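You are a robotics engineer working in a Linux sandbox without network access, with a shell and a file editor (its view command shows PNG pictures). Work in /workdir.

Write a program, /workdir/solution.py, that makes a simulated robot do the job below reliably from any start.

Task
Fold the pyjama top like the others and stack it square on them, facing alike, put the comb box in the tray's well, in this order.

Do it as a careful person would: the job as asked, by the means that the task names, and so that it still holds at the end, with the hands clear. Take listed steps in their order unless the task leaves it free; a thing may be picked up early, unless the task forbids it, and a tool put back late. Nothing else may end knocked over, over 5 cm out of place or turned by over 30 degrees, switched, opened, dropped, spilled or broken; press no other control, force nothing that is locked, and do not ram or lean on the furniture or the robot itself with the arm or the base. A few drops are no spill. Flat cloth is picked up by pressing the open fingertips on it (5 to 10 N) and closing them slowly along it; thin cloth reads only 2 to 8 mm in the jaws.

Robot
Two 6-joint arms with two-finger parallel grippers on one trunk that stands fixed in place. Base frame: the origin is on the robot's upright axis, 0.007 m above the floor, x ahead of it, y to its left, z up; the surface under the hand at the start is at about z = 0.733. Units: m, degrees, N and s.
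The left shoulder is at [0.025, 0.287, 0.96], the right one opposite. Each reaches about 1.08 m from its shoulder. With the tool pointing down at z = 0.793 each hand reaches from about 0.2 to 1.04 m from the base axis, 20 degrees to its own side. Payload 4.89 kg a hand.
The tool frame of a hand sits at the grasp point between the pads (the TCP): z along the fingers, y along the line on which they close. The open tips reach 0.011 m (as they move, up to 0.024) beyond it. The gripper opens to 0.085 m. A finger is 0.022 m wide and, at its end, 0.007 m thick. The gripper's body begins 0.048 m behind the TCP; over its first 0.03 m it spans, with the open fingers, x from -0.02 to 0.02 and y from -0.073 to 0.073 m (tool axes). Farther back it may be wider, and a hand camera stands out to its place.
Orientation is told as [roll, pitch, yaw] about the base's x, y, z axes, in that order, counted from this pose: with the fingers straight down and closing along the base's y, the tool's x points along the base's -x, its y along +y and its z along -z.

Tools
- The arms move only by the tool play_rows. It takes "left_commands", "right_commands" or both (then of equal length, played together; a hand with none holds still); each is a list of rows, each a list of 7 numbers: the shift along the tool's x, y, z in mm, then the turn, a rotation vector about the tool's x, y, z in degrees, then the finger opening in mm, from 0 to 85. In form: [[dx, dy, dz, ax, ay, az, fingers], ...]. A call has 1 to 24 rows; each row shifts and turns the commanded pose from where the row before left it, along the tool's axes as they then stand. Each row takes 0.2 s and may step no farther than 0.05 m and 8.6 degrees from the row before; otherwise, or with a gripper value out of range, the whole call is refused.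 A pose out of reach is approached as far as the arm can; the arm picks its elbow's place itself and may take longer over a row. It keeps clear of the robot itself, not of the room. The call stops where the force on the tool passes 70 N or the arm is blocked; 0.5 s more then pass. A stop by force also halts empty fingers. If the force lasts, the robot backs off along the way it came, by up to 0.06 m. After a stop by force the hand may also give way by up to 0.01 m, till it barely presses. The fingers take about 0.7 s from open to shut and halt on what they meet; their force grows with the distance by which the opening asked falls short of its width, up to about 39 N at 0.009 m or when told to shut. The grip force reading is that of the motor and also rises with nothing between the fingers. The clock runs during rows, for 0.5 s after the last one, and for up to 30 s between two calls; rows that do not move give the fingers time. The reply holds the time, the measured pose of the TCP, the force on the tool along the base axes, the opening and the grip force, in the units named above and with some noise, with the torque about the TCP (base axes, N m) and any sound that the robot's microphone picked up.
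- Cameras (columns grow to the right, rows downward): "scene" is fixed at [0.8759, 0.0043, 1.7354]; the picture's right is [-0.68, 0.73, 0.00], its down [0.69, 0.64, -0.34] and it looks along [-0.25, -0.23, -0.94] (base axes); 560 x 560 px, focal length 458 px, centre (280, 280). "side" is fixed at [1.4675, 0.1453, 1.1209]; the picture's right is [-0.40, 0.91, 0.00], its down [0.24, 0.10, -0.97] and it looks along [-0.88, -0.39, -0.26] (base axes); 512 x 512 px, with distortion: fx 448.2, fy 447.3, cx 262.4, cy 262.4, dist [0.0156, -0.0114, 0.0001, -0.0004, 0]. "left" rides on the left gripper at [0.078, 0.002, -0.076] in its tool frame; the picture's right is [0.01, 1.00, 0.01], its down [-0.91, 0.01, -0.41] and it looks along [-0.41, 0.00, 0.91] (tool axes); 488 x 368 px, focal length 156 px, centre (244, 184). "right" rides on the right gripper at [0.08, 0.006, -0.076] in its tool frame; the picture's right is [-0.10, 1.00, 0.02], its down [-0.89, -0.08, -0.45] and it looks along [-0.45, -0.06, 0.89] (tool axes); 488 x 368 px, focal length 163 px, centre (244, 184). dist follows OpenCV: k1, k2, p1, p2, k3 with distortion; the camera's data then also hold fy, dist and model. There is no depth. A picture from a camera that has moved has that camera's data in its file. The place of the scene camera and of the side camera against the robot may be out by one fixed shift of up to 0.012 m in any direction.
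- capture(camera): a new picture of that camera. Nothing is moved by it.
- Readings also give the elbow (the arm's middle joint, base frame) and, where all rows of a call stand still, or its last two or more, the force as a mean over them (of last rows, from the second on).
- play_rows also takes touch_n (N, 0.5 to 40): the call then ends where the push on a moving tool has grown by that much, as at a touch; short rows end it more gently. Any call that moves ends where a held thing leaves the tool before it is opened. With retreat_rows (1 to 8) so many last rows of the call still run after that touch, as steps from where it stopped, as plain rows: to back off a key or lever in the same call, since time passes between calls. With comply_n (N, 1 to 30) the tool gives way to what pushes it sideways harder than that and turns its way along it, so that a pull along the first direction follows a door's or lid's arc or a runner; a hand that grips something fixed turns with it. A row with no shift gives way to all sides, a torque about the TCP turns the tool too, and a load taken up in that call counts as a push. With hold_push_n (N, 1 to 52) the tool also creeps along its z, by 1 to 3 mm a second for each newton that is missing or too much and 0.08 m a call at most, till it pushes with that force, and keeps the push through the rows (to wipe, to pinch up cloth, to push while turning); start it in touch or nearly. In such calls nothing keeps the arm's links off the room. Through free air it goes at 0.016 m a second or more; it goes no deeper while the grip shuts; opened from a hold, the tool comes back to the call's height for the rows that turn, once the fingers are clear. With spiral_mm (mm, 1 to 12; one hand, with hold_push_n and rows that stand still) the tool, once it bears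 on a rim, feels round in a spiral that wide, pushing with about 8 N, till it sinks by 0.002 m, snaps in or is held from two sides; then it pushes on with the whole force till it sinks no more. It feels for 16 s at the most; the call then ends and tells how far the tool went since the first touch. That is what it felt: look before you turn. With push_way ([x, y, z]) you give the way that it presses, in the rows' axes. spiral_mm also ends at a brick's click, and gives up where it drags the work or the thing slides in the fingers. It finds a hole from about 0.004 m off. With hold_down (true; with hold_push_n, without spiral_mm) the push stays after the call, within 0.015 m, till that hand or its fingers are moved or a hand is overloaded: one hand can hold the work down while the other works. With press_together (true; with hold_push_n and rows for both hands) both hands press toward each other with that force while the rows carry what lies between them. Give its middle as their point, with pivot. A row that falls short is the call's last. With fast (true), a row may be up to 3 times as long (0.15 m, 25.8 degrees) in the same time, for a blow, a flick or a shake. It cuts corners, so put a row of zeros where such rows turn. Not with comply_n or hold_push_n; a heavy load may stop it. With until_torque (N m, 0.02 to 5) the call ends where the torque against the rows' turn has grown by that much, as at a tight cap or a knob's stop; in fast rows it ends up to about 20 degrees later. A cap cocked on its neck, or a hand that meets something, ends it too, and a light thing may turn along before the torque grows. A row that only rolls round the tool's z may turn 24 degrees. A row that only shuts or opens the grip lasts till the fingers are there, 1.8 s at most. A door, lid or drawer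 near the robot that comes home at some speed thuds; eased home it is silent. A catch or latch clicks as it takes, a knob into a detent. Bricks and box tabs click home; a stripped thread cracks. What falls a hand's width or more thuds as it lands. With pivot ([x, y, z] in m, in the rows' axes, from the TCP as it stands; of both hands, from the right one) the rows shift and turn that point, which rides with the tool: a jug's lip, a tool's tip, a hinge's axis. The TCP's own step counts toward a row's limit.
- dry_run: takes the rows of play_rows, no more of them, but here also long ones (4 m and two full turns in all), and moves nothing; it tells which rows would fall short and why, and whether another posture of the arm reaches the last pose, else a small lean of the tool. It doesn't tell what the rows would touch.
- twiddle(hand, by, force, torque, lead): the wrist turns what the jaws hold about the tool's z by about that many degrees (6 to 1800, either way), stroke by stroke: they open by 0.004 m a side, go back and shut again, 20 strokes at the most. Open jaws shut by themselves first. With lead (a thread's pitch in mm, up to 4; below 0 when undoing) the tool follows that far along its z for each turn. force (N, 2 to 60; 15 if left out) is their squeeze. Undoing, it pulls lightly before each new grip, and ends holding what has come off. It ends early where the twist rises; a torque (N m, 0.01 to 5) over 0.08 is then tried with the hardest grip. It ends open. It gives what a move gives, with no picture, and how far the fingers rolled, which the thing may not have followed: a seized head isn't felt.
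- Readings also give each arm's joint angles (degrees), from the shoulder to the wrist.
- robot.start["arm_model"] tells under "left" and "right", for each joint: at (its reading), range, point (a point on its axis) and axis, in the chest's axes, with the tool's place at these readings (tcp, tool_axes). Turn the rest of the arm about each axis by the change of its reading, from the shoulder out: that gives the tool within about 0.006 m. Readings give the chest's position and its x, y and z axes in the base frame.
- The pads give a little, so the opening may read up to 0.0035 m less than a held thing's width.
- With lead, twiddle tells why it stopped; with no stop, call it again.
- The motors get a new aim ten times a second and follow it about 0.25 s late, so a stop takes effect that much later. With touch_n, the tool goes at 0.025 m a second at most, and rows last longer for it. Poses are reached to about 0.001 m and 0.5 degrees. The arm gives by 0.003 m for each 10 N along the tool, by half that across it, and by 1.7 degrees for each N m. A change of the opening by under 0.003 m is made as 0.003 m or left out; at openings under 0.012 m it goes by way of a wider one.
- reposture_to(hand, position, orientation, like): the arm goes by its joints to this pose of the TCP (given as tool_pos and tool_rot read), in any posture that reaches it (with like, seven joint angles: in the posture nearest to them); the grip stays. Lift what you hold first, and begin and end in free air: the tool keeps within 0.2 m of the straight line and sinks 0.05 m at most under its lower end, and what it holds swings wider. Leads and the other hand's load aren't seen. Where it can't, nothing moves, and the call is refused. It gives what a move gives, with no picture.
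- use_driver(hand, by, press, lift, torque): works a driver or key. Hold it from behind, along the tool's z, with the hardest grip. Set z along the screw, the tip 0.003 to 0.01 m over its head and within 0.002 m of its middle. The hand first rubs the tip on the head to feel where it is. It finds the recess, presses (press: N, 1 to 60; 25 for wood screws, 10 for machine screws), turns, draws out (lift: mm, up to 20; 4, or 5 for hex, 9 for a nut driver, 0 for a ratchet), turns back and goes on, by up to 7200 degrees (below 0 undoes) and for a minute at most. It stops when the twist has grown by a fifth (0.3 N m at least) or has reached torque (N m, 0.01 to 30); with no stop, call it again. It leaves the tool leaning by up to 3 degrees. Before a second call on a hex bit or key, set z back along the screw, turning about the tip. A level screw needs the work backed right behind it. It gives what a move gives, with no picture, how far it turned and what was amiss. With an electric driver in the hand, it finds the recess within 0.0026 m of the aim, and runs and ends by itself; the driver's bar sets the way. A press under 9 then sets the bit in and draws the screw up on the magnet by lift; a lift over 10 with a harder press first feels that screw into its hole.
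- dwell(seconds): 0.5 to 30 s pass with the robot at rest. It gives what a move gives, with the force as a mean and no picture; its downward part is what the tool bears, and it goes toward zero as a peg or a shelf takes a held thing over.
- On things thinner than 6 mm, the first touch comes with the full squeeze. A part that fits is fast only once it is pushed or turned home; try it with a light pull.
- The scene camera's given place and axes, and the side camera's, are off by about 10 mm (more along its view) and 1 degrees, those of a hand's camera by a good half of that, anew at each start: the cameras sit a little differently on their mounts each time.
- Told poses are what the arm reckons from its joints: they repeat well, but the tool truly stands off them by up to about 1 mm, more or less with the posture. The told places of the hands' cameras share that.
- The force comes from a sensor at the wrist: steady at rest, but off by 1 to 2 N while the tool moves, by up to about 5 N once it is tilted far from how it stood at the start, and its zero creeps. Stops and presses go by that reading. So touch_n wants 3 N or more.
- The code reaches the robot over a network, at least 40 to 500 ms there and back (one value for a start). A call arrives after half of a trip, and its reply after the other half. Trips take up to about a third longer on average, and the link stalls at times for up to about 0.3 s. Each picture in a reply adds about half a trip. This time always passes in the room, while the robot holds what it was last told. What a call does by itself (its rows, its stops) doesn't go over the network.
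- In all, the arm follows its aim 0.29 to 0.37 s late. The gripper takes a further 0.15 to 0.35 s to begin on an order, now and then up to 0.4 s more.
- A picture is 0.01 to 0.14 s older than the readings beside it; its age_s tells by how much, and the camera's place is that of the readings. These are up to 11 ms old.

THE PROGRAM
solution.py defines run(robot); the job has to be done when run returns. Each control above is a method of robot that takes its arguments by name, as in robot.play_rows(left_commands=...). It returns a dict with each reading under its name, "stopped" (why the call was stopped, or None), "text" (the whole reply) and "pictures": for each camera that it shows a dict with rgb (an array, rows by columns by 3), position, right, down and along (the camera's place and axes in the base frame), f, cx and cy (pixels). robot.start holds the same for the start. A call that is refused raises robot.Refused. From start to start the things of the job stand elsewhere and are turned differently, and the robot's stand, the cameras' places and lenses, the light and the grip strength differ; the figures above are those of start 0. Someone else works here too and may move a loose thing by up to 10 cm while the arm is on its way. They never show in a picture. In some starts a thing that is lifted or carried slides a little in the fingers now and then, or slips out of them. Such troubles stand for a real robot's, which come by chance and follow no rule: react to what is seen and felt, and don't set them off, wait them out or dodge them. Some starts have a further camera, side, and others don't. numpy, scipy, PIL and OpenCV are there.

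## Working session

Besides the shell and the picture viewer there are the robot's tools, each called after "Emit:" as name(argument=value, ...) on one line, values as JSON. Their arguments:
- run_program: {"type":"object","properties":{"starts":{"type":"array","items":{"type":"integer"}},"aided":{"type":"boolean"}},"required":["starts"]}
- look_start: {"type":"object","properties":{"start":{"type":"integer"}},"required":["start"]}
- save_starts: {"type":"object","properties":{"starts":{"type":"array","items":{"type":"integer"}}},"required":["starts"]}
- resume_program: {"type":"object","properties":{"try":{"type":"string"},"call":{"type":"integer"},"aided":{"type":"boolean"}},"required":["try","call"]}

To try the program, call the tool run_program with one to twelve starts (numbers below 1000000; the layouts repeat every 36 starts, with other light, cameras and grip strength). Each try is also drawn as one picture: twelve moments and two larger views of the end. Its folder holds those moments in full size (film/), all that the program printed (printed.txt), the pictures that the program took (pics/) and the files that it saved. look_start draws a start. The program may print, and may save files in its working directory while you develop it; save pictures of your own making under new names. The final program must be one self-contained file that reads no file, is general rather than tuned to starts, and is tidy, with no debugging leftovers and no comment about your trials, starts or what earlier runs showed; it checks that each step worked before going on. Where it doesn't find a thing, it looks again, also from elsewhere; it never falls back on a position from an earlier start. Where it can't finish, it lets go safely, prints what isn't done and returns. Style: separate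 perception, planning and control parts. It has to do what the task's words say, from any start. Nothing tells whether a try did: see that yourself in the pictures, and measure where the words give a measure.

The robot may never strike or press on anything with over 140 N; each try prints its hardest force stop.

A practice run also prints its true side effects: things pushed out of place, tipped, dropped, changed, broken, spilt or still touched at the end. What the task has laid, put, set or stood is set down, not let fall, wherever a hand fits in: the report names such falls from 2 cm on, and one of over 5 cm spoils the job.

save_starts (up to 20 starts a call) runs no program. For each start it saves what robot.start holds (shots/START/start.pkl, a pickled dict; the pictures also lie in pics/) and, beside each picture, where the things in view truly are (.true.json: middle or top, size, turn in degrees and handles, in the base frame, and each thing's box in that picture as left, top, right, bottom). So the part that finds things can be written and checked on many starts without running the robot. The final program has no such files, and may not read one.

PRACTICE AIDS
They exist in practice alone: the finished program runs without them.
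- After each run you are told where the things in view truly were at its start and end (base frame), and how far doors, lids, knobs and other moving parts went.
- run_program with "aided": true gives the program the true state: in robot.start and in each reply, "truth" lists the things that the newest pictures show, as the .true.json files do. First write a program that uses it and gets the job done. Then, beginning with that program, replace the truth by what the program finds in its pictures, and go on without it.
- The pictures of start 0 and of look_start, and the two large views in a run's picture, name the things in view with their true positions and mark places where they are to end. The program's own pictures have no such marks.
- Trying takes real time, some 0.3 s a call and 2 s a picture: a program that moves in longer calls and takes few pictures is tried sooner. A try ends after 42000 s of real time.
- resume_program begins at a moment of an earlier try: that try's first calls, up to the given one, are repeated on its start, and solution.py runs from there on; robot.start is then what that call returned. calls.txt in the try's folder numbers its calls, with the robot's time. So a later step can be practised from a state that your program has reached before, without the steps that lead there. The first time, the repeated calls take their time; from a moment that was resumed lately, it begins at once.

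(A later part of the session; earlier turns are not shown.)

```bash
cd /workdir && cat src/42_room.py src/44_spread.py src/46_fold.py
```

```text
# =====================================================================================
# Planning: grips, and places to lay the cloth
# =====================================================================================

@dataclass
class Hold:
    """Where one or two hands hold the cloth: side by side on a frame's second axis, over a level at height z."""
    frame: Frame
    width: float
    z: float
    height: float
    twists: dict

    @classmethod
    def of(cls, aims, reach, z):
        tips = np.array([aims[hand].tips for hand in HANDS if hand in aims])
        angle = wrap(bearing(tips[0] - tips[-1]) - 90) if len(tips) == 2 else 0.0
        return cls(Frame(tips.mean(0)[:2], angle), length(tips[0] - tips[-1]), z, tips.mean(0)[2] - z,
                   {hand: reach[hand].yaw(aim) - angle for hand, aim in aims.items()})

    @property
    def hands(self):
        return list(self.twists)

    def spot(self, hand):
        return np.array([0.0, self.width / 2 if hand == "left" else -self.width / 2])

    def tips(self, hand):
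        return at(self.frame.place(self.spot(hand)), self.z + self.height)

    def yaw(self, hand):
        return self.twists[hand] + (self.frame.angle if self.width else 0.0)

    def toward(self, other, part):
        mix = lambda a, b: a + (b - a) * part
        return Hold(Frame(mix(self.frame.origin, other.frame.origin), mix(self.frame.angle, other.frame.angle)),
                    mix(self.width, other.width), mix(self.z, other.z), mix(self.height, other.height),
                    {hand: mix(twist, other.twists[hand]) for hand, twist in self.twists.items()})


@dataclass
class Pinch:
    """An aim that has the open fingertips at the cloth's edge, the direction from the outer finger to the inner,
    and the hand's shift while they shut."""
    aim: Aim
    inward: np.ndarray
    shift: np.ndarray
    cost: float


@dataclass
class Drape:
    """How held cloth will lie in its hold's frame, and the bearings that this frame may have.

    The next grips are spots to be in reach then: (hand, spot, reach, weight). The next hold's bearing differs by turn.
    """
    outline: np.ndarray
    next_grips: tuple = ()
    turn: float = 0.0
    face_up: object = None
    angles: range = range(-70, 51, 5)

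    @property
    def depth(self):
        """How far the cloth reaches from the hands: away from the robot if positive."""
        return max(np.asarray(self.outline)[:, 0], key=abs)

    def turned_over(self):
        return Drape(np.multiply(self.outline, (-1, 1)),
                     [(hand, np.multiply(spot, (-1, 1)), *rest) for hand, spot, *rest in self.next_grips],
                     -self.turn, None if self.face_up is None else not self.face_up, self.angles)


@dataclass
class Laying:
    """The holds on the way down to where hanging cloth is laid as a drape, and the hands' lean."""
    cost: float
    holds: list
    lean: float
    drape: Drape


class Planner:
    """Chooses poses that the arms reach and that keep clear of the table, the tray and each other."""

    LOW_REACH, HIGH_REACH = 1.04, 1.068

    def __init__(self, reach, table, tray, box=None):
        self.reach, self.table, self.tray, self.box = reach, table, tray, box

    def things(self):
        return [thing for thing in (self.tray.rim, self.tray.pile, self.box) if thing]

    def room(self, places):
        """How far these places are from the table's edges and from the things on it."""
        return np.min([-self.table.outside(places)] + [thing.outside(places) for thing in self.things()], axis=0)

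    def distance(self, hand, places):
        return length(np.asarray(places)[..., :2] - self.reach[hand].base[:2])

    def clear(self, hand, aim, opening=0.03):
        """Whether the arm reaches this pose with no more than its fingertips on the table."""
        if self.reach[hand].slack(aim.pos, aim.axes[:, 2]) < 0.012:
            return False
        middles, radii = self.reach[hand].body(aim, opening)
        gaps = [np.hypot(np.maximum(thing.outside(middles), 0), np.maximum(middles[:, 2] - thing.z - 0.003, 0)) - radii
                for thing in self.things()]
        return min(np.min(gaps), np.min((middles[:, 2] - radii)[4:] - self.table.z)) > 0.003

    def gap(self, aims):
        """How much more room there is between the two arms than they need."""
        (one, r1), (other, r2) = (self.reach[hand].body(aims[hand]) for hand in HANDS)
        return np.min(length(one[:, None] - other) - r1[:, None] - r2) - 0.034

    def stances(self, hand, grip, off, lean, opening=30, slant=0):
        """The pinches, either way round, that close so many degrees off a grip's direction.

        The hand leans along the cloth's edge, and slants toward the cloth with its outer finger on the table.
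        """
        reach, closing = self.reach[hand], heading(bearing(grip.outward) + off)
        inward, half = -closing * np.cos(np.radians(off)), heading(slant) * opening / 2000
        tilt = turn_about(at(across(closing)), slant) @ turn_about(at(closing), lean)
        spot = at(grip.place + (0.005 - half[0]) * grip.outward, self.table.z + 1.25 * half[1])
        shift = at(half[0] * inward, -half[1])
        for sign in (1, -1):
            aim = Aim.tips_at(spot, tilt @ tool_axes(-UP, sign * at(closing)), opening)
            roll = abs(reach.roll(aim.pos, aim.axes))
            if roll < reach.ROLL_LIMIT and reach.slack(aim.pos + shift, aim.axes[:, 2]) > 0.005 and self.clear(hand, aim, opening / 1000):
                yield Pinch(aim, inward, shift, (abs(off) + abs(lean) + 0.1 * roll) / 100)

    def pinches(self, hand, grip, skew=90):
        """The most upright pinches at a grip that close at most skew degrees off its direction."""
        stances = sorted(product(range(-skew, skew + 1, 15), range(-45, 46, 5)), key=lambda s: abs(s[0]) + 0.8 * abs(s[1]))
        for stance in stances if self.distance(hand, grip.place) < 1.07 else ():
            if found := sorted(self.stances(hand, grip, *stance), key=lambda pinch: pinch.cost):
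                return found
        return []

    def above(self, hand, aim, height=0.09):
        """The pose from which to come down on an aim: straight over it, or as little nearer as reach needs."""
        reach = self.reach[hand]
        short = max(0.0, 0.012 - reach.slack(aim.pos + height * UP, aim.axes[:, 2]))
        return aim.shifted(at(-1.3 * short * reach.outward(aim.pos), height), aim.opening)

    def passable(self, legs):
        return (all(self.reach[hand].slack(aim.pos, aim.axes[:, 2]) > 0.005 for leg in legs for hand, aim in leg.items())
                and all(self.gap(leg) > 0 for leg in legs if len(leg) == 2))

    def route(self, holds, lean=0.0, step=0.044):
        """The legs that carry cloth through these holds. The hands lean outward by at least this, more when high."""
        dense = [holds[0]]
        for old, new in zip(holds, holds[1:]):
            far = max(length(new.tips(hand) - old.tips(hand)) for hand in old.hands)
            dense += [old.toward(new, part) for part in np.linspace(0, 1, 2 + int(far / step))[1:]]
        legs = [{} for _ in dense]
        for hand in holds[0].hands:
            reach, steps = self.reach[hand], np.arange(len(dense))
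            leans = [max(reach.least_lean(hold.tips(hand)), min(50.0, lean + 110 * hold.height)) for hold in dense]
            leans = np.max(leans - 140 * step * np.abs(steps[:, None] - steps), axis=1)
            for leg, hold, wanted in zip(legs, dense, leans):
                leg[hand] = reach.holding(hold.tips(hand), min(wanted, 40 + 300 * hold.height), hold.yaw(hand))
        return legs

    def lifts(self, low, high):
        """Routes from a pinch up to where the cloth hangs clear, beginning with those that go up first."""
        for (early, late), lean in product(((0, 0.4), (0.3, 0.8), (0.6, 1.0)), (0.0, 32.0)):
            between = [replace(low.toward(high, part), height=height) for part, height in ((early, 0.2), (late, 0.42))]
            yield self.route([low, *between, high], lean, 0.08)[1:]

    def _places(self, hold, drape, angle):
        """The cheapest frames of one bearing in which to lay a drape, each with its cost and its run-up."""
        origins = Grid(self.table.centre, self.table.size, 0.012, self.table.angle).places().reshape(-1, 2)
        frame = Frame(origins[length(origins) < 1.12][:, None], angle)
        for hand in hold.hands:
            end = frame.place([hold.spot(hand)])[:, 0]
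            frame = Frame(frame.origin[(self.room(end) > 0.03) & (self.distance(hand, end) < self.LOW_REACH)], angle)
        runs = drape.depth + np.sign(drape.depth) * np.linspace(0.03, -0.12, 11)
        within = np.all([self.distance(hand, frame.place(hold.spot(hand) + np.outer(runs, (1, 0)))) < self.HIGH_REACH
                         for hand in hold.hands], axis=0)
        run = np.where(within.any(1), runs[within.argmax(1)], 0.0)
        cost = np.exp((0.012 - self.room(frame.place(dotted(drape.outline, 0.07)))).clip(None, 0.2) / 0.012).sum(1)
        cost += ((runs[0] - run) / 0.07) ** 2 + 0.3 * self.distance("left", frame.place([(drape.depth / 2, 0)]))[:, 0]
        cost += (wrap(angle + drape.turn) / 50) ** 2 if hold.width else 0.0
        for hand, spot, reach, weight in drape.next_grips:
            cost += weight * np.logaddexp(0, (self.distance(hand, frame.place([spot]))[:, 0] - reach) / 0.03)
        return [(cost[i], Frame(frame.origin[i, 0], angle), run[i], drape) for i in np.argsort(cost)[:12:5]]

    def lay(self, hold, drapes):
        """The best way to lay hanging cloth as one of these drapes, if there is any."""
        places = [place for drape in drapes for angle in drape.angles for place in self._places(hold, drape, angle)]
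        for (cost, frame, run, drape), lean in product(sorted(places, key=lambda place: place[0])[:40], (0.0, 32.0)):
            depth = abs(drape.depth)
            path = ((abs(run), depth + 0.04), (abs(run) - 0.05, depth - 0.03), (0.13, 0.11), (0.02, 0.035), (0, 0.015))
            holds = [replace(hold, frame=Frame(frame.place((np.sign(drape.depth) * ahead, 0.0)), frame.angle), height=height)
                     for ahead, height in path]
            if self.passable(self.route(holds, lean, 0.06)):
                return Laying(cost, holds, lean, drape)
        return None

    def tray_within(self, spot, reach, packet):
        """The tray, slid as little as brings a spot of it within this reach of the left arm, or as near as there is room."""
        rim, choices = self.tray.rim, []
        outline, centres = dotted(rim.corners(), 0.03), Grid(rim.centre, 0.415, 0.01).places().reshape(-1, 1, 2)
        for angle in rim.angle + np.arange(-20, 21, 5):
            moved = Frame(centres, angle).place(rim.local(np.vstack([outline, spot])))
            rooms = [-self.table.outside(moved) - 0.01, packet.outside(moved) - 0.06, (self.box or packet).outside(moved) - 0.02]
            cramped = -np.min(rooms, axis=(0, 2)).clip(None, 0)
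            cost = length(moved[:, :-1] - outline).max(1) + 5 * (self.distance("left", moved[:, -1]) - reach).clip(0) + 30 * cramped
            choices.append((cost.min(), self.tray.moved(centres[np.argmin(cost), 0], angle)))
        return min(choices, key=lambda choice: choice[0])[1]

    def tray_aims(self, hand, goal):
        """The aims at which a hand has the tray by the well's outer wall, as it stands and as it is to stand."""
        reach, choices = self.reach[hand], []
        for lean, side in product(range(-30, 31, 10), (1, -1)):
            aims = [Aim.tips_at(at(rim.place((0.0025 - rim.size[0] / 2, 0.03)), self.table.z + FLOOR_HEIGHT + 0.003),
                                turn_about(at(heading(rim.angle)), lean) @ tool_axes(-UP, side * at(heading(rim.angle))))
                    for rim in (self.tray.rim, goal.rim)]
            roll = max(abs(reach.roll(aim.pos, aim.axes)) for aim in aims)
            if roll < reach.ROLL_LIMIT and all(reach.slack(aim.pos + 0.03 * UP, aim.axes[:, 2]) > 0.012 for aim in aims):
                choices.append((abs(lean) + 0.05 * roll, aims))
        return min(choices, key=lambda choice: choice[0], default=(0, None))[1]

    def box_aims(self, hand, box):
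        """The aims at which a hand takes the box by its long sides, and at which it then has it standing in the well."""
        reach, well, choices = self.reach[hand], self.tray.well, []
        for lean, slant, end, way in product(range(-30, 31, 10), range(-20, 21, 10), (0, 180), (-90, 90)):
            aims = []
            for centre, angle, z, tilt in ((box.centre, box.angle + end, self.table.z, slant),
                                           (well.centre, well.angle + way, self.table.z + FLOOR_HEIGHT, 0)):
                along, closing = at(heading(np.array([angle, angle + 90])))
                axes = turn_about(along, tilt) @ turn_about(closing, lean) @ tool_axes(-UP, closing)
                aims.append(Aim.tips_at(at(centre, z + 0.003 + 0.03 * np.sin(np.radians(abs(slant)))), axes))
            rolls = [abs(reach.roll(aim.pos, aim.axes)) for aim in aims]
            if max(rolls) < reach.ROLL_LIMIT and all(reach.slack(aim.pos + 0.03 * UP, aim.axes[:, 2]) > 0.012 for aim in aims):
                choices.append((abs(lean) + 4 * abs(slant) + 0.1 * rolls[0] + 0.3 * rolls[1], aims))
        return min(choices, key=lambda choice: choice[0], default=(0, None))[1]

    def box_route(self, hand, take, put):
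        """The legs that carry the box to the well: low and round the pile, or high where it has to pass over it."""
        well = self.tray.well
        beside = take.shifted(at(-well.local(take.tips)[0] * heading(well.angle)))
        way = np.vstack([np.linspace(a.tips, b.tips) for a, b in ((take, beside), (beside, put))])
        if self.tray.rim.outside(beside.tips) > 0 and self.tray.pile.outside(way).min() > 0.045 and self.passable([{hand: beside}]):
            return [{hand: self.above(hand, aim, 0.036)} for aim in (take, Aim.tips_at(beside.tips, put.axes), put)]
        return [{hand: self.above(hand, aim, 0.12)} for aim in (take, put)]

    def viewpoint(self, hand, place, distance, roll=0.0):
        """The aim that has a hand's camera look down on a place from this far, as steeply as reach allows."""
        reach, target = self.reach[hand], at(place, self.table.z)
        for lean in range(-10, 60, 5):
            axes = reach.leaning(target, lean, roll)
            aim = Aim(target - axes @ (0.078 - 0.17 * distance, 0, distance - 0.076), axes, 85)
            if reach.slack(aim.pos, axes[:, 2]) > 0.02:
                break
        return aim

    def rest(self, hand):
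        """A pose out of the way, on the hand's own side."""
        reach = self.reach[hand]
        point = at(reach.base[:2] + (0.52, 0.08 * np.sign(reach.base[1])), self.table.z + 0.28)
        return Aim(point, reach.leaning(point, 10))


# =====================================================================================
< truncated lines 268-283 >
...right", (0.25, -0.05), 0.98, 0.5), ("right", (0, -width / 2), 0.95, 0.5)])
        return self.drapes or [guess, guess.turned_over()]


class Spreader:
    """Chooses where to take the top next. Laid down by its shoulders it lies smooth; other holds bring those to light."""

    ROPE = Drape([(0, 0), (0.25, 0.1), (0.4, 0.08), (0.45, 0), (0.4, -0.08), (0.25, -0.1)],
                 [("right", (0.43, 0), 0.85, 1.0), ("left", (0, 0), 0.87, 1.0)], angles=range(-150, -19, 10))
    LEGIBLE, FLAT = 0.36, 0.9

    def __init__(self, planner):
        self.planner = planner
        self.tried, self.failed = [], []

    def rope(self, shape):
        """Hang the top from one of its tips."""
        tips = shape.tips()
        first = (self.tried.count("rope") // 2 + len(self.failed)) % max(len(tips), 1)
        for hand, tip in product(HANDS, tips[first:] + tips[:first]):
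            if self.planner.room(tip.place) > 0.01 and (pinches := self.planner.pinches(hand, tip)):
                return Hanging("rope", {hand: pinches[0]}, [self.ROPE])
        return None

    def _two_hands(self, name, shape, left, right, drapes=None):
        """The hanging from two grips, with the fingers' pads turned into the plane of the cloth; None if out of reach."""
        frame = Frame((left.place + right.place) / 2, wrap(bearing(left.place - right.place) - 90))
        if abs(frame.angle) > 105:
            return None
        clothward = frame.angle + (0 if frame.local(shape.centre)[0] > 0 else 180)
        choices = []
        for pair in product(self.planner.pinches("left", left), self.planner.pinches("right", right)):
            aims = {hand: pinch.aim for hand, pinch in zip(HANDS, pair)}
            if self.planner.passable([aims, {hand: self.planner.above(hand, aim) for hand, aim in aims.items()}]):
                twists = {hand: self.planner.reach[hand].yaw(pinch.aim) - frame.angle
                          + wrap(clothward - bearing(pinch.inward)) * (length(pinch.inward) > 0.6)
                          for hand, pinch in zip(HANDS, pair)}
                cost = abs(twists["left"]) + abs(twists["right"] - 60) + 0.1 * twists["left"]
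                choices.append((cost, Hanging(name, dict(zip(HANDS, pair)), drapes, twists)))
        return min(choices, key=lambda choice: choice[0], default=(0, None))[1]

    def by_tips(self, shape):
        """Take two sharp tips that lie far apart, but not the same sort of pair time after time."""
        worth = lambda a, b: length(a.place - b.place) + min(a.sharpness, b.sharpness, 80) / 800
        pairs = sorted(combinations(shape.tips(), 2), key=lambda pair: -worth(*pair))
        longest = length(pairs[0][0].place - pairs[0][1].place) if pairs else 0.0
        if self.tried[-1:] == ["tips"]:
            pairs = [pair for pair in pairs if length(pair[0].place - pair[1].place) < 0.85 * longest]
        for pair in pairs:
            for left, right in (pair, pair[::-1]):
                if length(left.place - right.place) > 0.22 and (hanging := self._two_hands("tips", shape, left, right)):
                    return hanging
        return None

    @staticmethod
    def _drapes(name, spots, face_up):
        """How the top may come to lie when the left and the right hand hold it at these spots of its pattern."""
        frame = Frame((spots[0] + spots[1]) / 2, bearing(spots[0] - spots[1]) - 90)
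        beyond = np.sign(frame.local(Pattern.MIDDLE)[0])
        laid = lambda spot: frame.local(spot) * (beyond, 1) - (0.02, 0)
        pair = lambda spot: [laid(spot * (1, side)) for side in ((1, -1) if face_up else (-1, 1))]
        outline = cv2.convexHull(laid(Pattern.OUTLINE).astype(np.float32))[:, 0]
        if name == "last":
            wanted = [("left", place, 0.96, 0.5) for place in pair(Pattern.WAIST) + pair(Pattern.SLEEVE)]
            return [Drape(outline, wanted + [("right", laid(Pattern.MIDDLE), 1.02, 0.7)], face_up=False)]
        if face_up is None:
            places = sorted(pair(Pattern.SHOULDER if name == "hem" else Pattern.HEM), key=lambda place: -place[1])
            drape = Drape(outline, [(hand, place, 0.98, 0.7) for hand, place in zip(HANDS, places)])
        else:
            drape = Drape(outline, [(hand, place, 0.98, 0.7) for hand, place in zip(HANDS, pair(Pattern.SHOULDER))],
                          beyond * wrap(180 * (not face_up) - frame.angle), face_up ^ bool(beyond < 0))
        return [drape, drape.turned_over()]

    def by_spots(self, lie, face_up, name, spots):
        """The hanging from two spots of the pattern, and the way to lay it down."""
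        grips = [lie.shoulder(spot) if name in ("shoulders", "last") else lie.corner(spot) for spot in spots]
        if not all(grips) or length(grips[0].place - grips[1].place) < 0.17:
            return None, None
        hanging = self._two_hands(name, lie.shape, *grips, self._drapes(name, spots, face_up))
        if not hanging:
            return None, None
        hold = Hold(lie.frame, length(spots[0] - spots[1]) - 0.02, self.planner.table.z, 0.0, hanging.twists)
        return hanging, self.planner.lay(hold, hanging.drapes)

    def by_pattern(self, lie, face_up):
        """Take the two known spots that lead soonest to the last hold: by the shoulders, the front toward the robot."""
        choices = []
        for side in (1, -1):
            hem, sleeve, shoulder = (spot * (1, side) for spot in (Pattern.HEM, Pattern.SLEEVE, Pattern.SHOULDER))
            holds = [("hem", 1.4, (hem, hem * (1, -1))), ("sleeves", 2.3, (sleeve, sleeve * (1, -1))),
                     ("side", 2.4, (sleeve, hem)), ("side", 2.4, (hem, sleeve))]
            if lie.shows_collar():
                holds.append((*(("last", 0.0) if face_up == (side > 0) else ("shoulders", 1.3)), (shoulder, shoulder * (1, -1))))
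            for name, goes, spots in holds:
                if self.failed.count(name) > 1 or (self.tried[-1:] == [name] and lie.score < self.FLAT):
                    continue
                hanging, laying = self.by_spots(lie, face_up, name, spots)
                if laying:
                    askew = abs(wrap(laying.holds[-1].frame.angle + laying.drape.turn))
                    DBG(name, side, goes, laying.cost, askew)
                    choices.append((goes + max(askew - 65, 0) / 40 + 0.6 * np.log1p(laying.cost)
                                    + 0.6 * self.tried[-3:].count(name), hanging))
        return min(choices, key=lambda choice: choice[0], default=(0, None))[1]

    def choose(self, lie, face_up):
        hanging = self.by_pattern(lie, face_up) if lie.score > self.LEGIBLE else None
        if not hanging and lie.shape.area > 0.038 and self.tried[-3:] != ["tips"] * 3 and len(self.failed) < 3:
            hanging = self.by_tips(lie.shape)
        hanging = hanging or self.rope(lie.shape)
        self.tried.append(hanging.name if hanging else "nothing")
        return hanging


# =====================================================================================
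# Planning: folds, and the way onto the pile
# =====================================================================================

@dataclass
class Stroke:
    """One hand or two pinch the cloth, carry it through some legs, and draw off it in a flat direction."""
    pinches: dict
    legs: list
    off: np.ndarray
    cost: float

    @property
    def end(self):
        return Frame(np.mean([aim.tips[:2] for aim in self.legs[-1].values()], axis=0), bearing(self.off))

    def joined(self, other):
        return Stroke(self.pinches | other.pinches, [a | b for a, b in zip(self.legs, other.legs)], self.off, self.cost + other.cost)


class Folder:
    """Plans the strokes that fold the top and that take it to the pile."""

    BITE = 0.012  # how far from the cloth's edge the fingertips hold it
    INSET, ASIDE = 0.02, 0.055  # where they hold a folded top: in from its folded edge, and out from its middle
    STRETCH = 1.08  # how far a hand reaches with it
    DESCENT = ((0.19, 0.21, 25), (0.19, 0.16, 25), (0.15, 0.12, 25), (0.1, 0.08, 25), (0.05, 0.045, 25),
               (0.015, 0.024, 20), (0.0, 0.012, 15))

    def __init__(self, planner):
        self.planner, self.z = planner, planner.table.z

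    def _reaching(self, hand, tips, axes):
        """The aim for these fingertips, tilted outward from these axes as far as reach needs; and that tilt."""
        reach = self.planner.reach[hand]
        for tilt in range(0, 80, 4):
            aim = Aim.tips_at(tips, turn_about(-at(across(reach.outward(tips))), tilt) @ axes)
            if reach.slack(aim.pos, aim.axes[:, 2]) > 0.015:
                break
        return aim, tilt

    def _stroke(self, hand, pinch, poses, off):
        """The stroke through these fingertips and axes, if the arm can make it."""
        reach = self.planner.reach[hand]
        aims, tilts = zip(*(self._reaching(hand, *pose) for pose in poses))
        rolls = np.array([reach.roll(aim.pos, aim.axes) for aim in (pinch.aim, *aims)])
        if (np.abs(rolls).max() < reach.ROLL_LIMIT and np.abs(np.diff(rolls)).max() < 120
                and all(self.planner.clear(hand, aim.shifted(0.006 * UP), 0.0) for aim in aims)):
            cost = pinch.cost + max(tilts) / 100 + self.planner.distance(hand, aims[-1].pos)
            return Stroke({hand: pinch}, [{hand: aim} for aim in aims], off, cost)
        return None

    @staticmethod
    def _cheapest(strokes):
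        return min(filter(None, strokes), key=lambda stroke: stroke.cost, default=None)

    def _turn_over(self, hand, pinch, start, end, height, slant, drag=0.0, bite=BITE):
        """The stroke that turns an edge over from its start to its end, after drawing all the cloth back by drag."""
        edge, span = Frame(start, bearing(end - start)), length(end - start)
        parts, radius = np.linspace(0, 1, 9)[1:], span / 2 - bite
        spots = np.column_stack([span / 2 - drag - radius * np.cos(np.pi * parts),
                                 min(0.8 * radius, 0.11) * np.sin(np.pi * parts) + height * parts, parts])
        if drag:
            spots = np.vstack([(bite, 0.012, 0.0), (bite - drag, 0.02, 0.0), spots])
        skew = wrap(bearing(pinch.inward) - edge.angle)
        poses = [(at(edge.place((x, 0.0)), self.z + z), turn_about(at(heading(edge.angle + 90)), slant * np.clip(2 * part - 0.8, 0, 1))
                  @ turn_about(UP, -2 * skew * part) @ pinch.aim.axes) for x, z, part in spots]
        return self._stroke(hand, pinch, poses, heading(edge.angle))

    def fold(self, start, end, height):
        """Turn the cloth's edge over from one place to another, with one hand."""
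        return self._cheapest(self._turn_over(hand, pinch, start, end, height, 40) for hand in HANDS
                              for pinch in self.planner.pinches(hand, Grip(start, unit(start - end)), 30))

    def half_fold(self, starts, ends):
        """Turn the shoulders over onto the hem with both hands, having drawn the top near enough for that."""
        way = unit((ends - starts).sum(0))
        drag = next((drag for drag in np.arange(0, 0.16, 0.01) if max(map(self.planner.distance, HANDS, ends - drag * way)) < 0.95), 0.16)
        options = [[self._turn_over(hand, pinch, start, end, 0.016, 25, drag, 0.022) for lean in range(0, 46, 9)
                    for pinch in self.planner.stances(hand, Grip(start, -way), 0, side * lean, 42)]
                   for hand, side, start, end in zip(HANDS, (1, -1), starts, ends)]
        DBG(drag=drag, options=list(map(len, options)))
        return self._together(options)

    def steered(self, stroke, aside):
        """The rest of a half fold, swung round the fold so that it ends this much farther to the left, if the arms allow."""
        pivot, turn = stroke.end.place((-0.16, 0.0)), np.degrees(aside / 0.16)
        swung = lambda aim: (at(Frame(pivot, turn).place(aim.tips[:2] - pivot), aim.tips[2]), turn_about(UP, turn) @ aim.axes)
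        legs = [{hand: self._reaching(hand, *swung(aim))[0] for hand, aim in leg.items()} for leg in stroke.legs]
        rolls = [self.planner.reach[hand].roll(aim.pos, aim.axes) for leg in legs for hand, aim in leg.items()]
        DBG(aside=aside, ok=self.planner.passable(legs), roll=np.abs(rolls).max())
        if self.planner.passable(legs) and np.abs(rolls).max() < Reach.ROLL_LIMIT:
            return replace(stroke, legs=legs, off=heading(bearing(stroke.off) + turn / 2))
        return self.steered(stroke, 0.7 * aside) if abs(aside) > 0.003 else stroke

    def _together(self, options):
        """The cheapest way to make one of each hand's strokes at the same time."""
        strokes = sorted((left.joined(right) for left, right in product(*options) if left and right), key=lambda stroke: stroke.cost)
        return next((stroke for stroke in strokes if self.planner.passable(
            [{hand: pinch.aim for hand, pinch in stroke.pinches.items()}] + stroke.legs)), None)

    def tray_for(self, packet):
        """Where the tray has to stand for both hands to reach over the pile."""
        tray = self.planner.tray
        spot = lambda run: tray.pile.place((run + self.INSET - packet.size[0] / 2, self.ASIDE))
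        if self.planner.distance("left", spot(0.14)) < self.STRETCH:
            return tray
        return self.planner.tray_within(spot(0.17), self.STRETCH, packet)

    def _carries(self, hand, start, path):
        """One hand's strokes along a path of the folded edge: each step a frame, a distance ahead of it, a height and a tilt."""
        side = 1 if hand == "left" else -1
        grip = Grip(start.place((-self.INSET, side * self.ASIDE)), -heading(start.angle))
        for lean in range(0, 46, 9):
            for pinch in self.planner.stances(hand, grip, 0, side * lean, 55, 35):
                poses = [(at(frame.place((ahead, side * self.ASIDE)), z), turn_about(at(heading(frame.angle + 90)), -tilt)
                          @ turn_about(UP, frame.angle - start.angle) @ pinch.aim.axes) for frame, ahead, z, tilt in path]
                yield self._stroke(hand, pinch, poses, -heading(path[-1][0].angle))

    def stack(self, packet, pile):
        """Lift a folded top by its folded edge, and lay it on the pile from the collar's end back."""
        start, goal = (Frame(part.place((self.INSET - packet.size[0] / 2, 0.0)), part.angle) for part in (packet, pile))
        between = Frame((start.origin + goal.origin) / 2, start.angle + wrap(goal.angle - start.angle) / 2)
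        for run in np.arange(0.19, 0.08, -0.01):
            path = [(start, 0.0, self.z + 0.04, 0), (start, 0.02, self.z + 0.13, 0), (start, 0.03, pile.z + 0.2, 0),
                    (between, run / 2, pile.z + 0.21, 10)]
            path += [(goal, min(ahead, run), pile.z + height, tilt) for ahead, height, tilt in self.DESCENT]
            if stroke := self._together([self._carries(hand, start, path) for hand in HANDS]):
                DBG(run=run)
                return stroke
        return None
```

```bash
cd /workdir && cat src/10_view.py src/14_things.py src/62_eyes.py && sed -n 1,25p src/44_spread.py && cat tools/ed.py
```

```text
# =====================================================================================
# Perception: pictures and maps
# =====================================================================================

class Grid:
    """A map seen from above. Its columns run along the given bearing."""

    def __init__(self, centre, size, step, angle=0.0):
        self.step = step
        self.axes = np.array([heading(angle), heading(angle + 90)])
        self.columns, self.rows = (np.broadcast_to(size, 2) / step).astype(int)
        self.origin = np.asarray(centre, float)[:2] - step * (np.array([self.columns, self.rows]) - 1) / 2 @ self.axes

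    def place(self, cells):
        return self.origin + self.step * np.asarray(cells, float) @ self.axes

    def cell(self, places):
        return (np.asarray(places, float)[..., :2] - self.origin) @ self.axes.T / self.step

    def places(self):
        return self.place(np.stack(np.meshgrid(np.arange(self.columns), np.arange(self.rows)), -1))

    def sample(self, image, places):
        cells = self.cell(places)
        return ndimage.map_coordinates(image, [cells[..., 1], cells[..., 0]], order=1, mode="nearest", output=float)

    def redraw(self, image, other):
        """An image of this map, as the other map would show it."""
        matrix = np.column_stack([self.axes @ other.axes.T * other.step / self.step, self.cell(other.origin)])
        return cv2.warpAffine(image.astype(np.float32, copy=False), matrix, (other.columns, other.rows),
                              flags=cv2.INTER_LINEAR | cv2.WARP_INVERSE_MAP)

    def paint(self, polygon):
        mask = np.zeros((self.rows, self.columns), np.uint8)
        return cv2.fillPoly(mask, [np.round(16 * self.cell(polygon)).astype(np.int32)], 1, shift=4) > 0


class View:
    """A picture, the place of the camera that took it, and the part of it that the gripper leaves free."""

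    def __init__(self, picture):
        self.rgb = np.asarray(picture["rgb"], np.float32)
        self.focal, self.middle = picture["f"], np.array([picture["cx"], picture["cy"]]) - 0.5
        axes = np.column_stack([picture[key] for key in ("right", "down", "along")])
        self.told = np.array(picture["position"], float), Rotation.from_matrix(axes).as_matrix()
        self.pos, self.axes = self.told
        self.free = np.ones(self.rgb.shape[:2], np.uint8)
        self.wood, self.contrast = None, None

    def correct(self, error):
        """Allow for the camera's error on its mount: a shift and a rotation vector, in its own axes."""
        pos, axes = self.told
        self.pos, self.axes = pos + axes @ error[:3], axes @ Rotation.from_rotvec(error[3:]).as_matrix()
        return self

    def hide(self, points):
        hull = cv2.convexHull(np.clip(self.project(points), -3000, 3000).astype(np.int32))
        cv2.fillConvexPoly(self.free, hull, 0)

    def hide_fingers(self, pos, axes, width):
        inner, tip = width / 2 - 0.003, 0.028 - width / 7
        finger = [(0.014, inner + y, z) for y in (0, 0.014) for z in (tip, tip - 0.045)]
        links = [(0.02, inner + 0.003, tip - 0.04), (0.02, inner + 0.033, tip - 0.04), (0.024, 0.082, -0.055),
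                 (0.024, 0.082, -0.07), (0.024, 0.01, -0.07)]
        for part, side in product((finger, links), (1, -1)):
            self.hide(pos + np.array([(s * x, side * y, z) for x, y, z in part for s in (1, -1)]) @ axes.T)
        self.hide(pos + np.array(list(product((-0.035, 0.035), (-0.045, 0.045), (-0.05, -0.07)))) @ axes.T)

    def project(self, points):
        local = (points - self.pos) @ self.axes
        return self.middle + self.focal * local[..., :2] / np.maximum(local[..., 2:], 1e-3)

    def rays(self, pixels):
        return at((pixels - self.middle) / self.focal, 1.0) @ self.axes.T

    def cast(self, pixels, z):
        """Where these pixels lie on a level plane."""
        rays = self.rays(pixels)
        return self.pos[:2] + rays[..., :2] * ((z - self.pos[2]) / np.minimum(rays[..., 2], -1e-3))[..., None]

    def plan(self, grid, z):
        """The picture as a map of a level plane, and the mask of what it shows of that plane."""
        pixels = np.clip(self.project(at(grid.places(), z)), -9, 9999).astype(np.float32)
        return (cv2.remap(self.rgb, pixels, None, cv2.INTER_CUBIC, borderMode=cv2.BORDER_REPLICATE).clip(1, 255),
                cv2.remap(self.free, pixels, None, cv2.INTER_NEAREST) > 0)

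    def learn_colours(self, table):
        """Note the table's colour in this picture, and how much bluer the cloth is."""
        rgb, seen = self.plan(Grid(table.centre, table.size - 0.03, 0.006, table.angle), table.z)
        self.wood = wood(rgb, seen)
        bluer = blueness(rgb) - blueness(self.wood)
        cloth = seen & (bluer > 0.17) & (rgb[..., 0] < 0.65 * self.wood[0]) & (rgb[..., 1] > 0.35 * self.wood[1])
        self.contrast = np.median(bluer[cloth]) if cloth.sum() > 60 else 0.4
        return self

    def clothness(self, rgb):
        """About 0 for wood and 1 for cloth."""
        return (blueness(rgb) - blueness(self.wood)) / self.contrast * (rgb[..., 0] < 0.9 * self.wood[0])


def blur(image, sigma):
    return cv2.GaussianBlur(image.astype(np.float32), (0, 0), sigma)


def grow(mask, cells):
    """A mask widened by so many cells, or narrowed if that is negative."""
    size = 2 * int(round(abs(cells))) + 1
    disc = cv2.getStructuringElement(cv2.MORPH_ELLIPSE, (size, size))
    return (cv2.dilate if cells > 0 else cv2.erode)(mask.astype(np.uint8), disc) > 0


def pieces(mask):
    """The connected parts of a mask, the largest first."""
    count, labels, stats, _ = cv2.connectedComponentsWithStats(mask.astype(np.uint8), connectivity=4)
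    return [labels == 1 + i for i in np.argsort(-stats[1:, cv2.CC_STAT_AREA])[:8]]


def blueness(rgb):
    return (rgb[..., 2] - rgb[..., 0]) / (rgb[..., 2] + rgb[..., 0] + 20.0)


def wood(rgb, seen):
    """The table's colour in a map: the bright, warm colour that fills much of it."""
    warm = rgb[seen & (blueness(rgb) < -0.03)]
    if len(warm) < 100:
        return np.full(3, 255.0)
    return np.median(warm[warm.sum(-1) >= 0.75 * np.percentile(warm.sum(-1), 85)], axis=0)


def blend(views, grid, z, measure):
    """The mean of a measure of the views' maps, in which near views count most, and the mask of what any shows."""
    total, weight = 0.0, 1e-9
    for view in views:
        value, seen = measure(view, *view.plan(grid, z))
        trust = seen * ((view.pos[2] - z) / length(at(grid.places(), z) - view.pos) ** 3) ** 2
        total, weight = total + trust * value, weight + trust
    return total / weight, weight > 1e-8


# =====================================================================================
# Perception: tray, pile and comb box
# =====================================================================================

@dataclass
class Tray:
    """The rim's bearing points away from the well, and the pile's toward its collar."""
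    rim: Oblong
    well: Oblong
    pile: Oblong = None
    clarity: float = 0.0

    def moved(self, centre, angle):
        """This tray with its rim at another place and bearing."""
        move = lambda part: replace(part, centre=Frame(centre, angle).place(self.rim.local(part.centre)),
                                    angle=part.angle + angle - self.rim.angle)
        return Tray(move(self.rim), move(self.well), move(self.pile), self.clarity)

    def shift_from(self, other):
        return length(self.rim.corners() - other.rim.corners()).max()


def _ridges(view, rgb, seen):
    light = np.log(rgb.sum(-1))
    return (blur(light, 1.2) - blur(light, 3.0)).clip(-0.06, 0.06), grow(seen & (view.clothness(rgb) < 0.6), -5)


def fit_tray(views, middle, z):
    """The tray round a pile: the tops of its rim and of its divider are five thin, bright lines."""
    grid = Grid(middle, 0.58, 0.001)
    ridges = blend(views, grid, z + RIM_HEIGHT, _ridges)[0].astype(np.float32)

    def line_pair(profile, low, high, gaps):
        return max((np.max(score := profile[low:high] + profile[low + gap:high + gap]), low + np.argmax(score), gap)
                   for gap in gaps)

    def fit(angle):
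        turned = Grid(middle, (0.52, 0.38), 0.001, angle)
        image = grid.redraw(ridges, turned)
        lengthwise, crosswise = image[95:285].mean(0), image[:, 70:380].mean(1)
        ends, near, depth = line_pair(lengthwise, 20, 100, range(62, 80))
        sides, right, width = line_pair(crosswise, 40, 115, range(200, 256))
        far = near + 315 + np.argmax(lengthwise[near + 315:near + 372])
        oblong = lambda span, wall: Oblong(turned.place([near + span / 2, right + width / 2]), angle,
                                           np.array([span, width]) / 1000 + wall, z + RIM_HEIGHT)
        return Tray(oblong(far - near, 0.005), oblong(depth, -0.005), clarity=(ends + sides + lengthwise[far]) / 5)

    best = lambda angles: max(map(fit, angles), key=lambda tray: tray.clarity)
    return best(best(np.arange(-180, 180, 1.5)).rim.angle + np.arange(-1.5, 1.6, 0.25))


def follow_tray(views, tray):
    """Where a known tray now stands, with its pile; None if its five lines do not show near where it was."""
    rim = tray.rim
    grid, stencil = Grid(rim.centre, 0.75, 0.001), Grid(rim.centre, rim.size + 0.01, 0.001, rim.angle)
    ridges = blend(views, grid, rim.z, _ridges)[0].astype(np.float32)
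    places = stencil.places()
    lines = (1 - np.minimum(abs(rim.outside(places) + 0.0025), abs(tray.well.outside(places) - 0.0025)) / 0.0012).clip(0)

    def fit(angle):
        turned = Grid(rim.centre, rim.size + 0.25, 0.001, angle)
        scores = cv2.matchTemplate(grid.redraw(ridges, turned), (lines / lines.sum()).astype(np.float32), cv2.TM_CCORR)
        _, clarity, _, corner = cv2.minMaxLoc(scores)
        return clarity, angle, turned.place(corner + stencil.cell(rim.centre))

    best = lambda angles: max(map(fit, angles), key=lambda found: found[0])
    clarity, angle, centre = best(best(rim.angle + np.arange(-45, 46, 1.5))[1] + np.arange(-1, 1.1, 0.25))
    DBG(follow=clarity, shift=centre - rim.centre, turn=angle - rim.angle)
    return tray.moved(centre, angle) if clarity > 0.008 else None


def cloth_map(views, grid, z):
    """Where the views show cloth on a level plane, and what they show of that plane at all."""
    share, seen = blend(views, grid, z, lambda view, rgb, seen: (view.clothness(rgb).clip(-0.1, 1.0), seen))
    return blur(share, 0.0015 / grid.step) > 0.45, seen


def _bands(view, rgb, seen):
    """How much brighter each spot of cloth is than the cloth round it."""
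    cloth = grow(seen & (view.clothness(rgb) > 0.6), -2)
    mean = lambda sigma: blur(np.log(rgb.sum(-1)) * cloth, sigma) / (blur(cloth, sigma) + 1e-6)
    return mean(3) - mean(9), cloth


def measure_pile(views, tray, z):
    """The pile's outline, with its bearing toward the edge that has the collar's dark band in its middle."""
    grid = Grid(tray.rim.centre, tray.rim.size + 0.02, 0.001, tray.rim.angle)
    blobs = pieces(grow(grow(cloth_map(views, grid, z)[0], -8), 8))
    if not blobs:
        return None
    local = tray.rim.local(grid.places()[blobs[0]])
    low, high = np.percentile(local, [0.2, 99.8], axis=0)
    pile = Oblong(tray.rim.place((low + high) / 2), tray.rim.angle, high - low, z)
    shade = blend(views, grid, z, _bands)[0]
    arc = heading(np.linspace(110, 250, 25))

    def collar(end):
        return max(-grid.sample(shade, pile.place(end * (arc * (depth, 0.05) + (pile.size[0] / 2, 0)))).mean()
                   for depth in np.arange(0.035, 0.07, 0.003))

    DBG(collar=np.round([collar(1), collar(-1)], 3))
    return pile if collar(1) >= collar(-1) else replace(pile, angle=pile.angle + 180)


def find_tray(views, table):
    """The tray, as what lies round one of the patches of cloth."""
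    grid = Grid(table.centre, table.size, 0.004, table.angle)
    blobs = pieces(grow(cloth_map(views, grid, table.z + PILE_HEIGHT)[0], -12))
    trays = [fit_tray(views, grid.places()[blob].mean(0), table.z) for blob in blobs[:3]]
    DBG(clarity=[round(float(t.clarity), 4) for t in trays])
    tray = max(trays, key=lambda tray: tray.clarity, default=None)
    if tray is None or tray.clarity < 0.008:
        return None
    tray.pile = measure_pile(views, tray, table.z + PILE_HEIGHT)
    return tray if tray.pile else None


def _pallor(view, rgb, seen):
    """How much more blue light a spot has than the wood, unless it is blue cloth."""
    return np.where(rgb[..., 0] > 0.85 * view.wood[0], (rgb[..., 2] - view.wood[2]) / view.wood.mean(), 0.0), seen


def find_box(views, grid, z, allowed):
    """The comb box's top: a pale oblong of about its size, in the allowed part of the map."""
    pallor, seen = blend(views, grid, z + BOX_HEIGHT, _pallor)
    pallor = blur(pallor * (seen & allowed), 0.001 / grid.step)
    broad = blur(pallor, 0.008 / grid.step)
    for _ in range(4):
        peak = np.unravel_index(np.argmax(broad), broad.shape)
        if broad[peak] < 0.1:
            break
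        labels = ndimage.label(grow(grow(pallor > 0.55 * broad[peak], 0.003 / grid.step), -0.003 / grid.step))[0]
        blob = ndimage.binary_fill_holes(labels == max(labels[peak], 1))
        places = grid.places()[blob]
        spread, axes = np.linalg.eigh(np.cov(places.T))
        box = Oblong(places.mean(0), bearing(axes[:, 1]), np.sqrt(12 * spread[::-1]), z + BOX_HEIGHT)
        if np.all(np.abs(box.size - BOX_SIZE) < (0.022, 0.012)):
            return box
        broad[grow(blob, 0.02 / grid.step)] = 0
    return None


def shows_box(view, box):
    """Whether the box still lies where it did: paler just inside its long sides than just outside, in shade or not."""
    grid = Grid(box.centre, 0.16, 0.001)
    blue = blur(view.plan(grid, box.z)[0][..., 2], 1.0)
    sides = np.array(list(product(np.linspace(-0.4, 0.4, 12), (-0.5, 0.5))))
    inside, outside = (grid.sample(blue, box.place(sides * (box.size + (0.0, wider)))) for wider in (-0.008, 0.008))
    DBG(sides=np.percentile(inside / outside, 15))
    return np.percentile(inside / outside, 15) > 1.1


class Eyes:
    """Takes pictures with the hands' cameras, corrected for how these sit on their mounts."""

    SURVEY = ((0.46, 18, 0, 0.25), (0.30, 10, 100, 0.3), (0.30, 10, -100, 0.3), (0.22, 0, 0, 0.3))

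    def __init__(self, arms):
        self.arms = arms
        self.errors = {hand: np.zeros(6) for hand in HANDS}
        self.table = None

    def view(self, hand):
        view = View(self.arms.robot.capture(camera=hand)["pictures"][hand]).correct(self.errors[hand])
        view.hide_fingers(self.arms.pos(hand), self.arms.axes(hand), self.arms.width(hand))
        other = HANDS[hand == "left"]
        for middle, radius in zip(*self.arms.reach[other].body(self.arms.pose(other), self.arms.width(other))):
            if (middle - view.pos) @ view.axes[:, 2] > 0.08:
                view.hide(middle + (radius + 0.006) * np.array(list(product((-1, 1), repeat=3))))
        return view.learn_colours(self.table) if self.table else view

    def survey(self, ahead):
        """Look at the table so far ahead from several sides, and learn the cameras' errors and the table's place from that."""
        self.table = None
        views = [self.view(hand) for hand in HANDS]
        for distance, lean, roll, aside in self.SURVEY:
            leg = {}
            for hand, side in zip(HANDS, (1, -1)):
                target = np.array([ahead, side * aside, TABLE_HEIGHT])
                axes = self.arms.reach[hand].leaning(target, lean, roll)
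                leg[hand] = Aim(target - distance * axes[:, 2], axes, 85)
            self.arms.move(leg, fast=True)
            views += [self.view(hand) for hand in HANDS]
        self.errors, z = calibrate(views, HANDS * (len(views) // 2), TABLE_HEIGHT, 0.01)
        self.table = find_table(views, z)
        return [view.learn_colours(self.table) for view in views]


# =====================================================================================
# Planning: from a heap to a flat top, face down
# =====================================================================================

@dataclass
class Hanging:
    """One go at spreading the top: pinch it, let it hang with the hands twisted thus, lay it out as one of the drapes."""
    name: str
    pinches: dict
    drapes: list = None
    twists: dict = None

    def drapes_for(self, width):
        """How the top may lie; where that is unknown, guesses from how far apart the hands come."""
        depth = 0.28 if width > 0.38 else 0.36
        guess = Drape([(0, width / 2), (depth / 2, 0.19), (depth, 0.13), (depth, -0.13), (depth / 2, -0.19), (0, -width / 2)],
                      [("right", (0.25, -0.05), 0.98, 0.5), ("right", (0, -width / 2), 0.95, 0.5)])
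        return self.drapes or [guess, guess.turned_over()]


class Spreader:
    """Chooses where to take the top next. Laid down by its shoulders it lies smooth; other holds bring those to light."""

def sub(f,a,b):
    f='/workdir/'+f; s=open(f).read(); assert s.count(a)==1,(f,a,s.count(a)); open(f,'w').write(s.replace(a,b))
def between(f,a,b,new):
    "replace from a up to (not including) b; b=None: to the end"
    f='/workdir/'+f; s=open(f).read(); i=s.index(a); j=len(s) if b is None else s.index(b,i+1); open(f,'w').write(s[:i]+new+s[j:])
```

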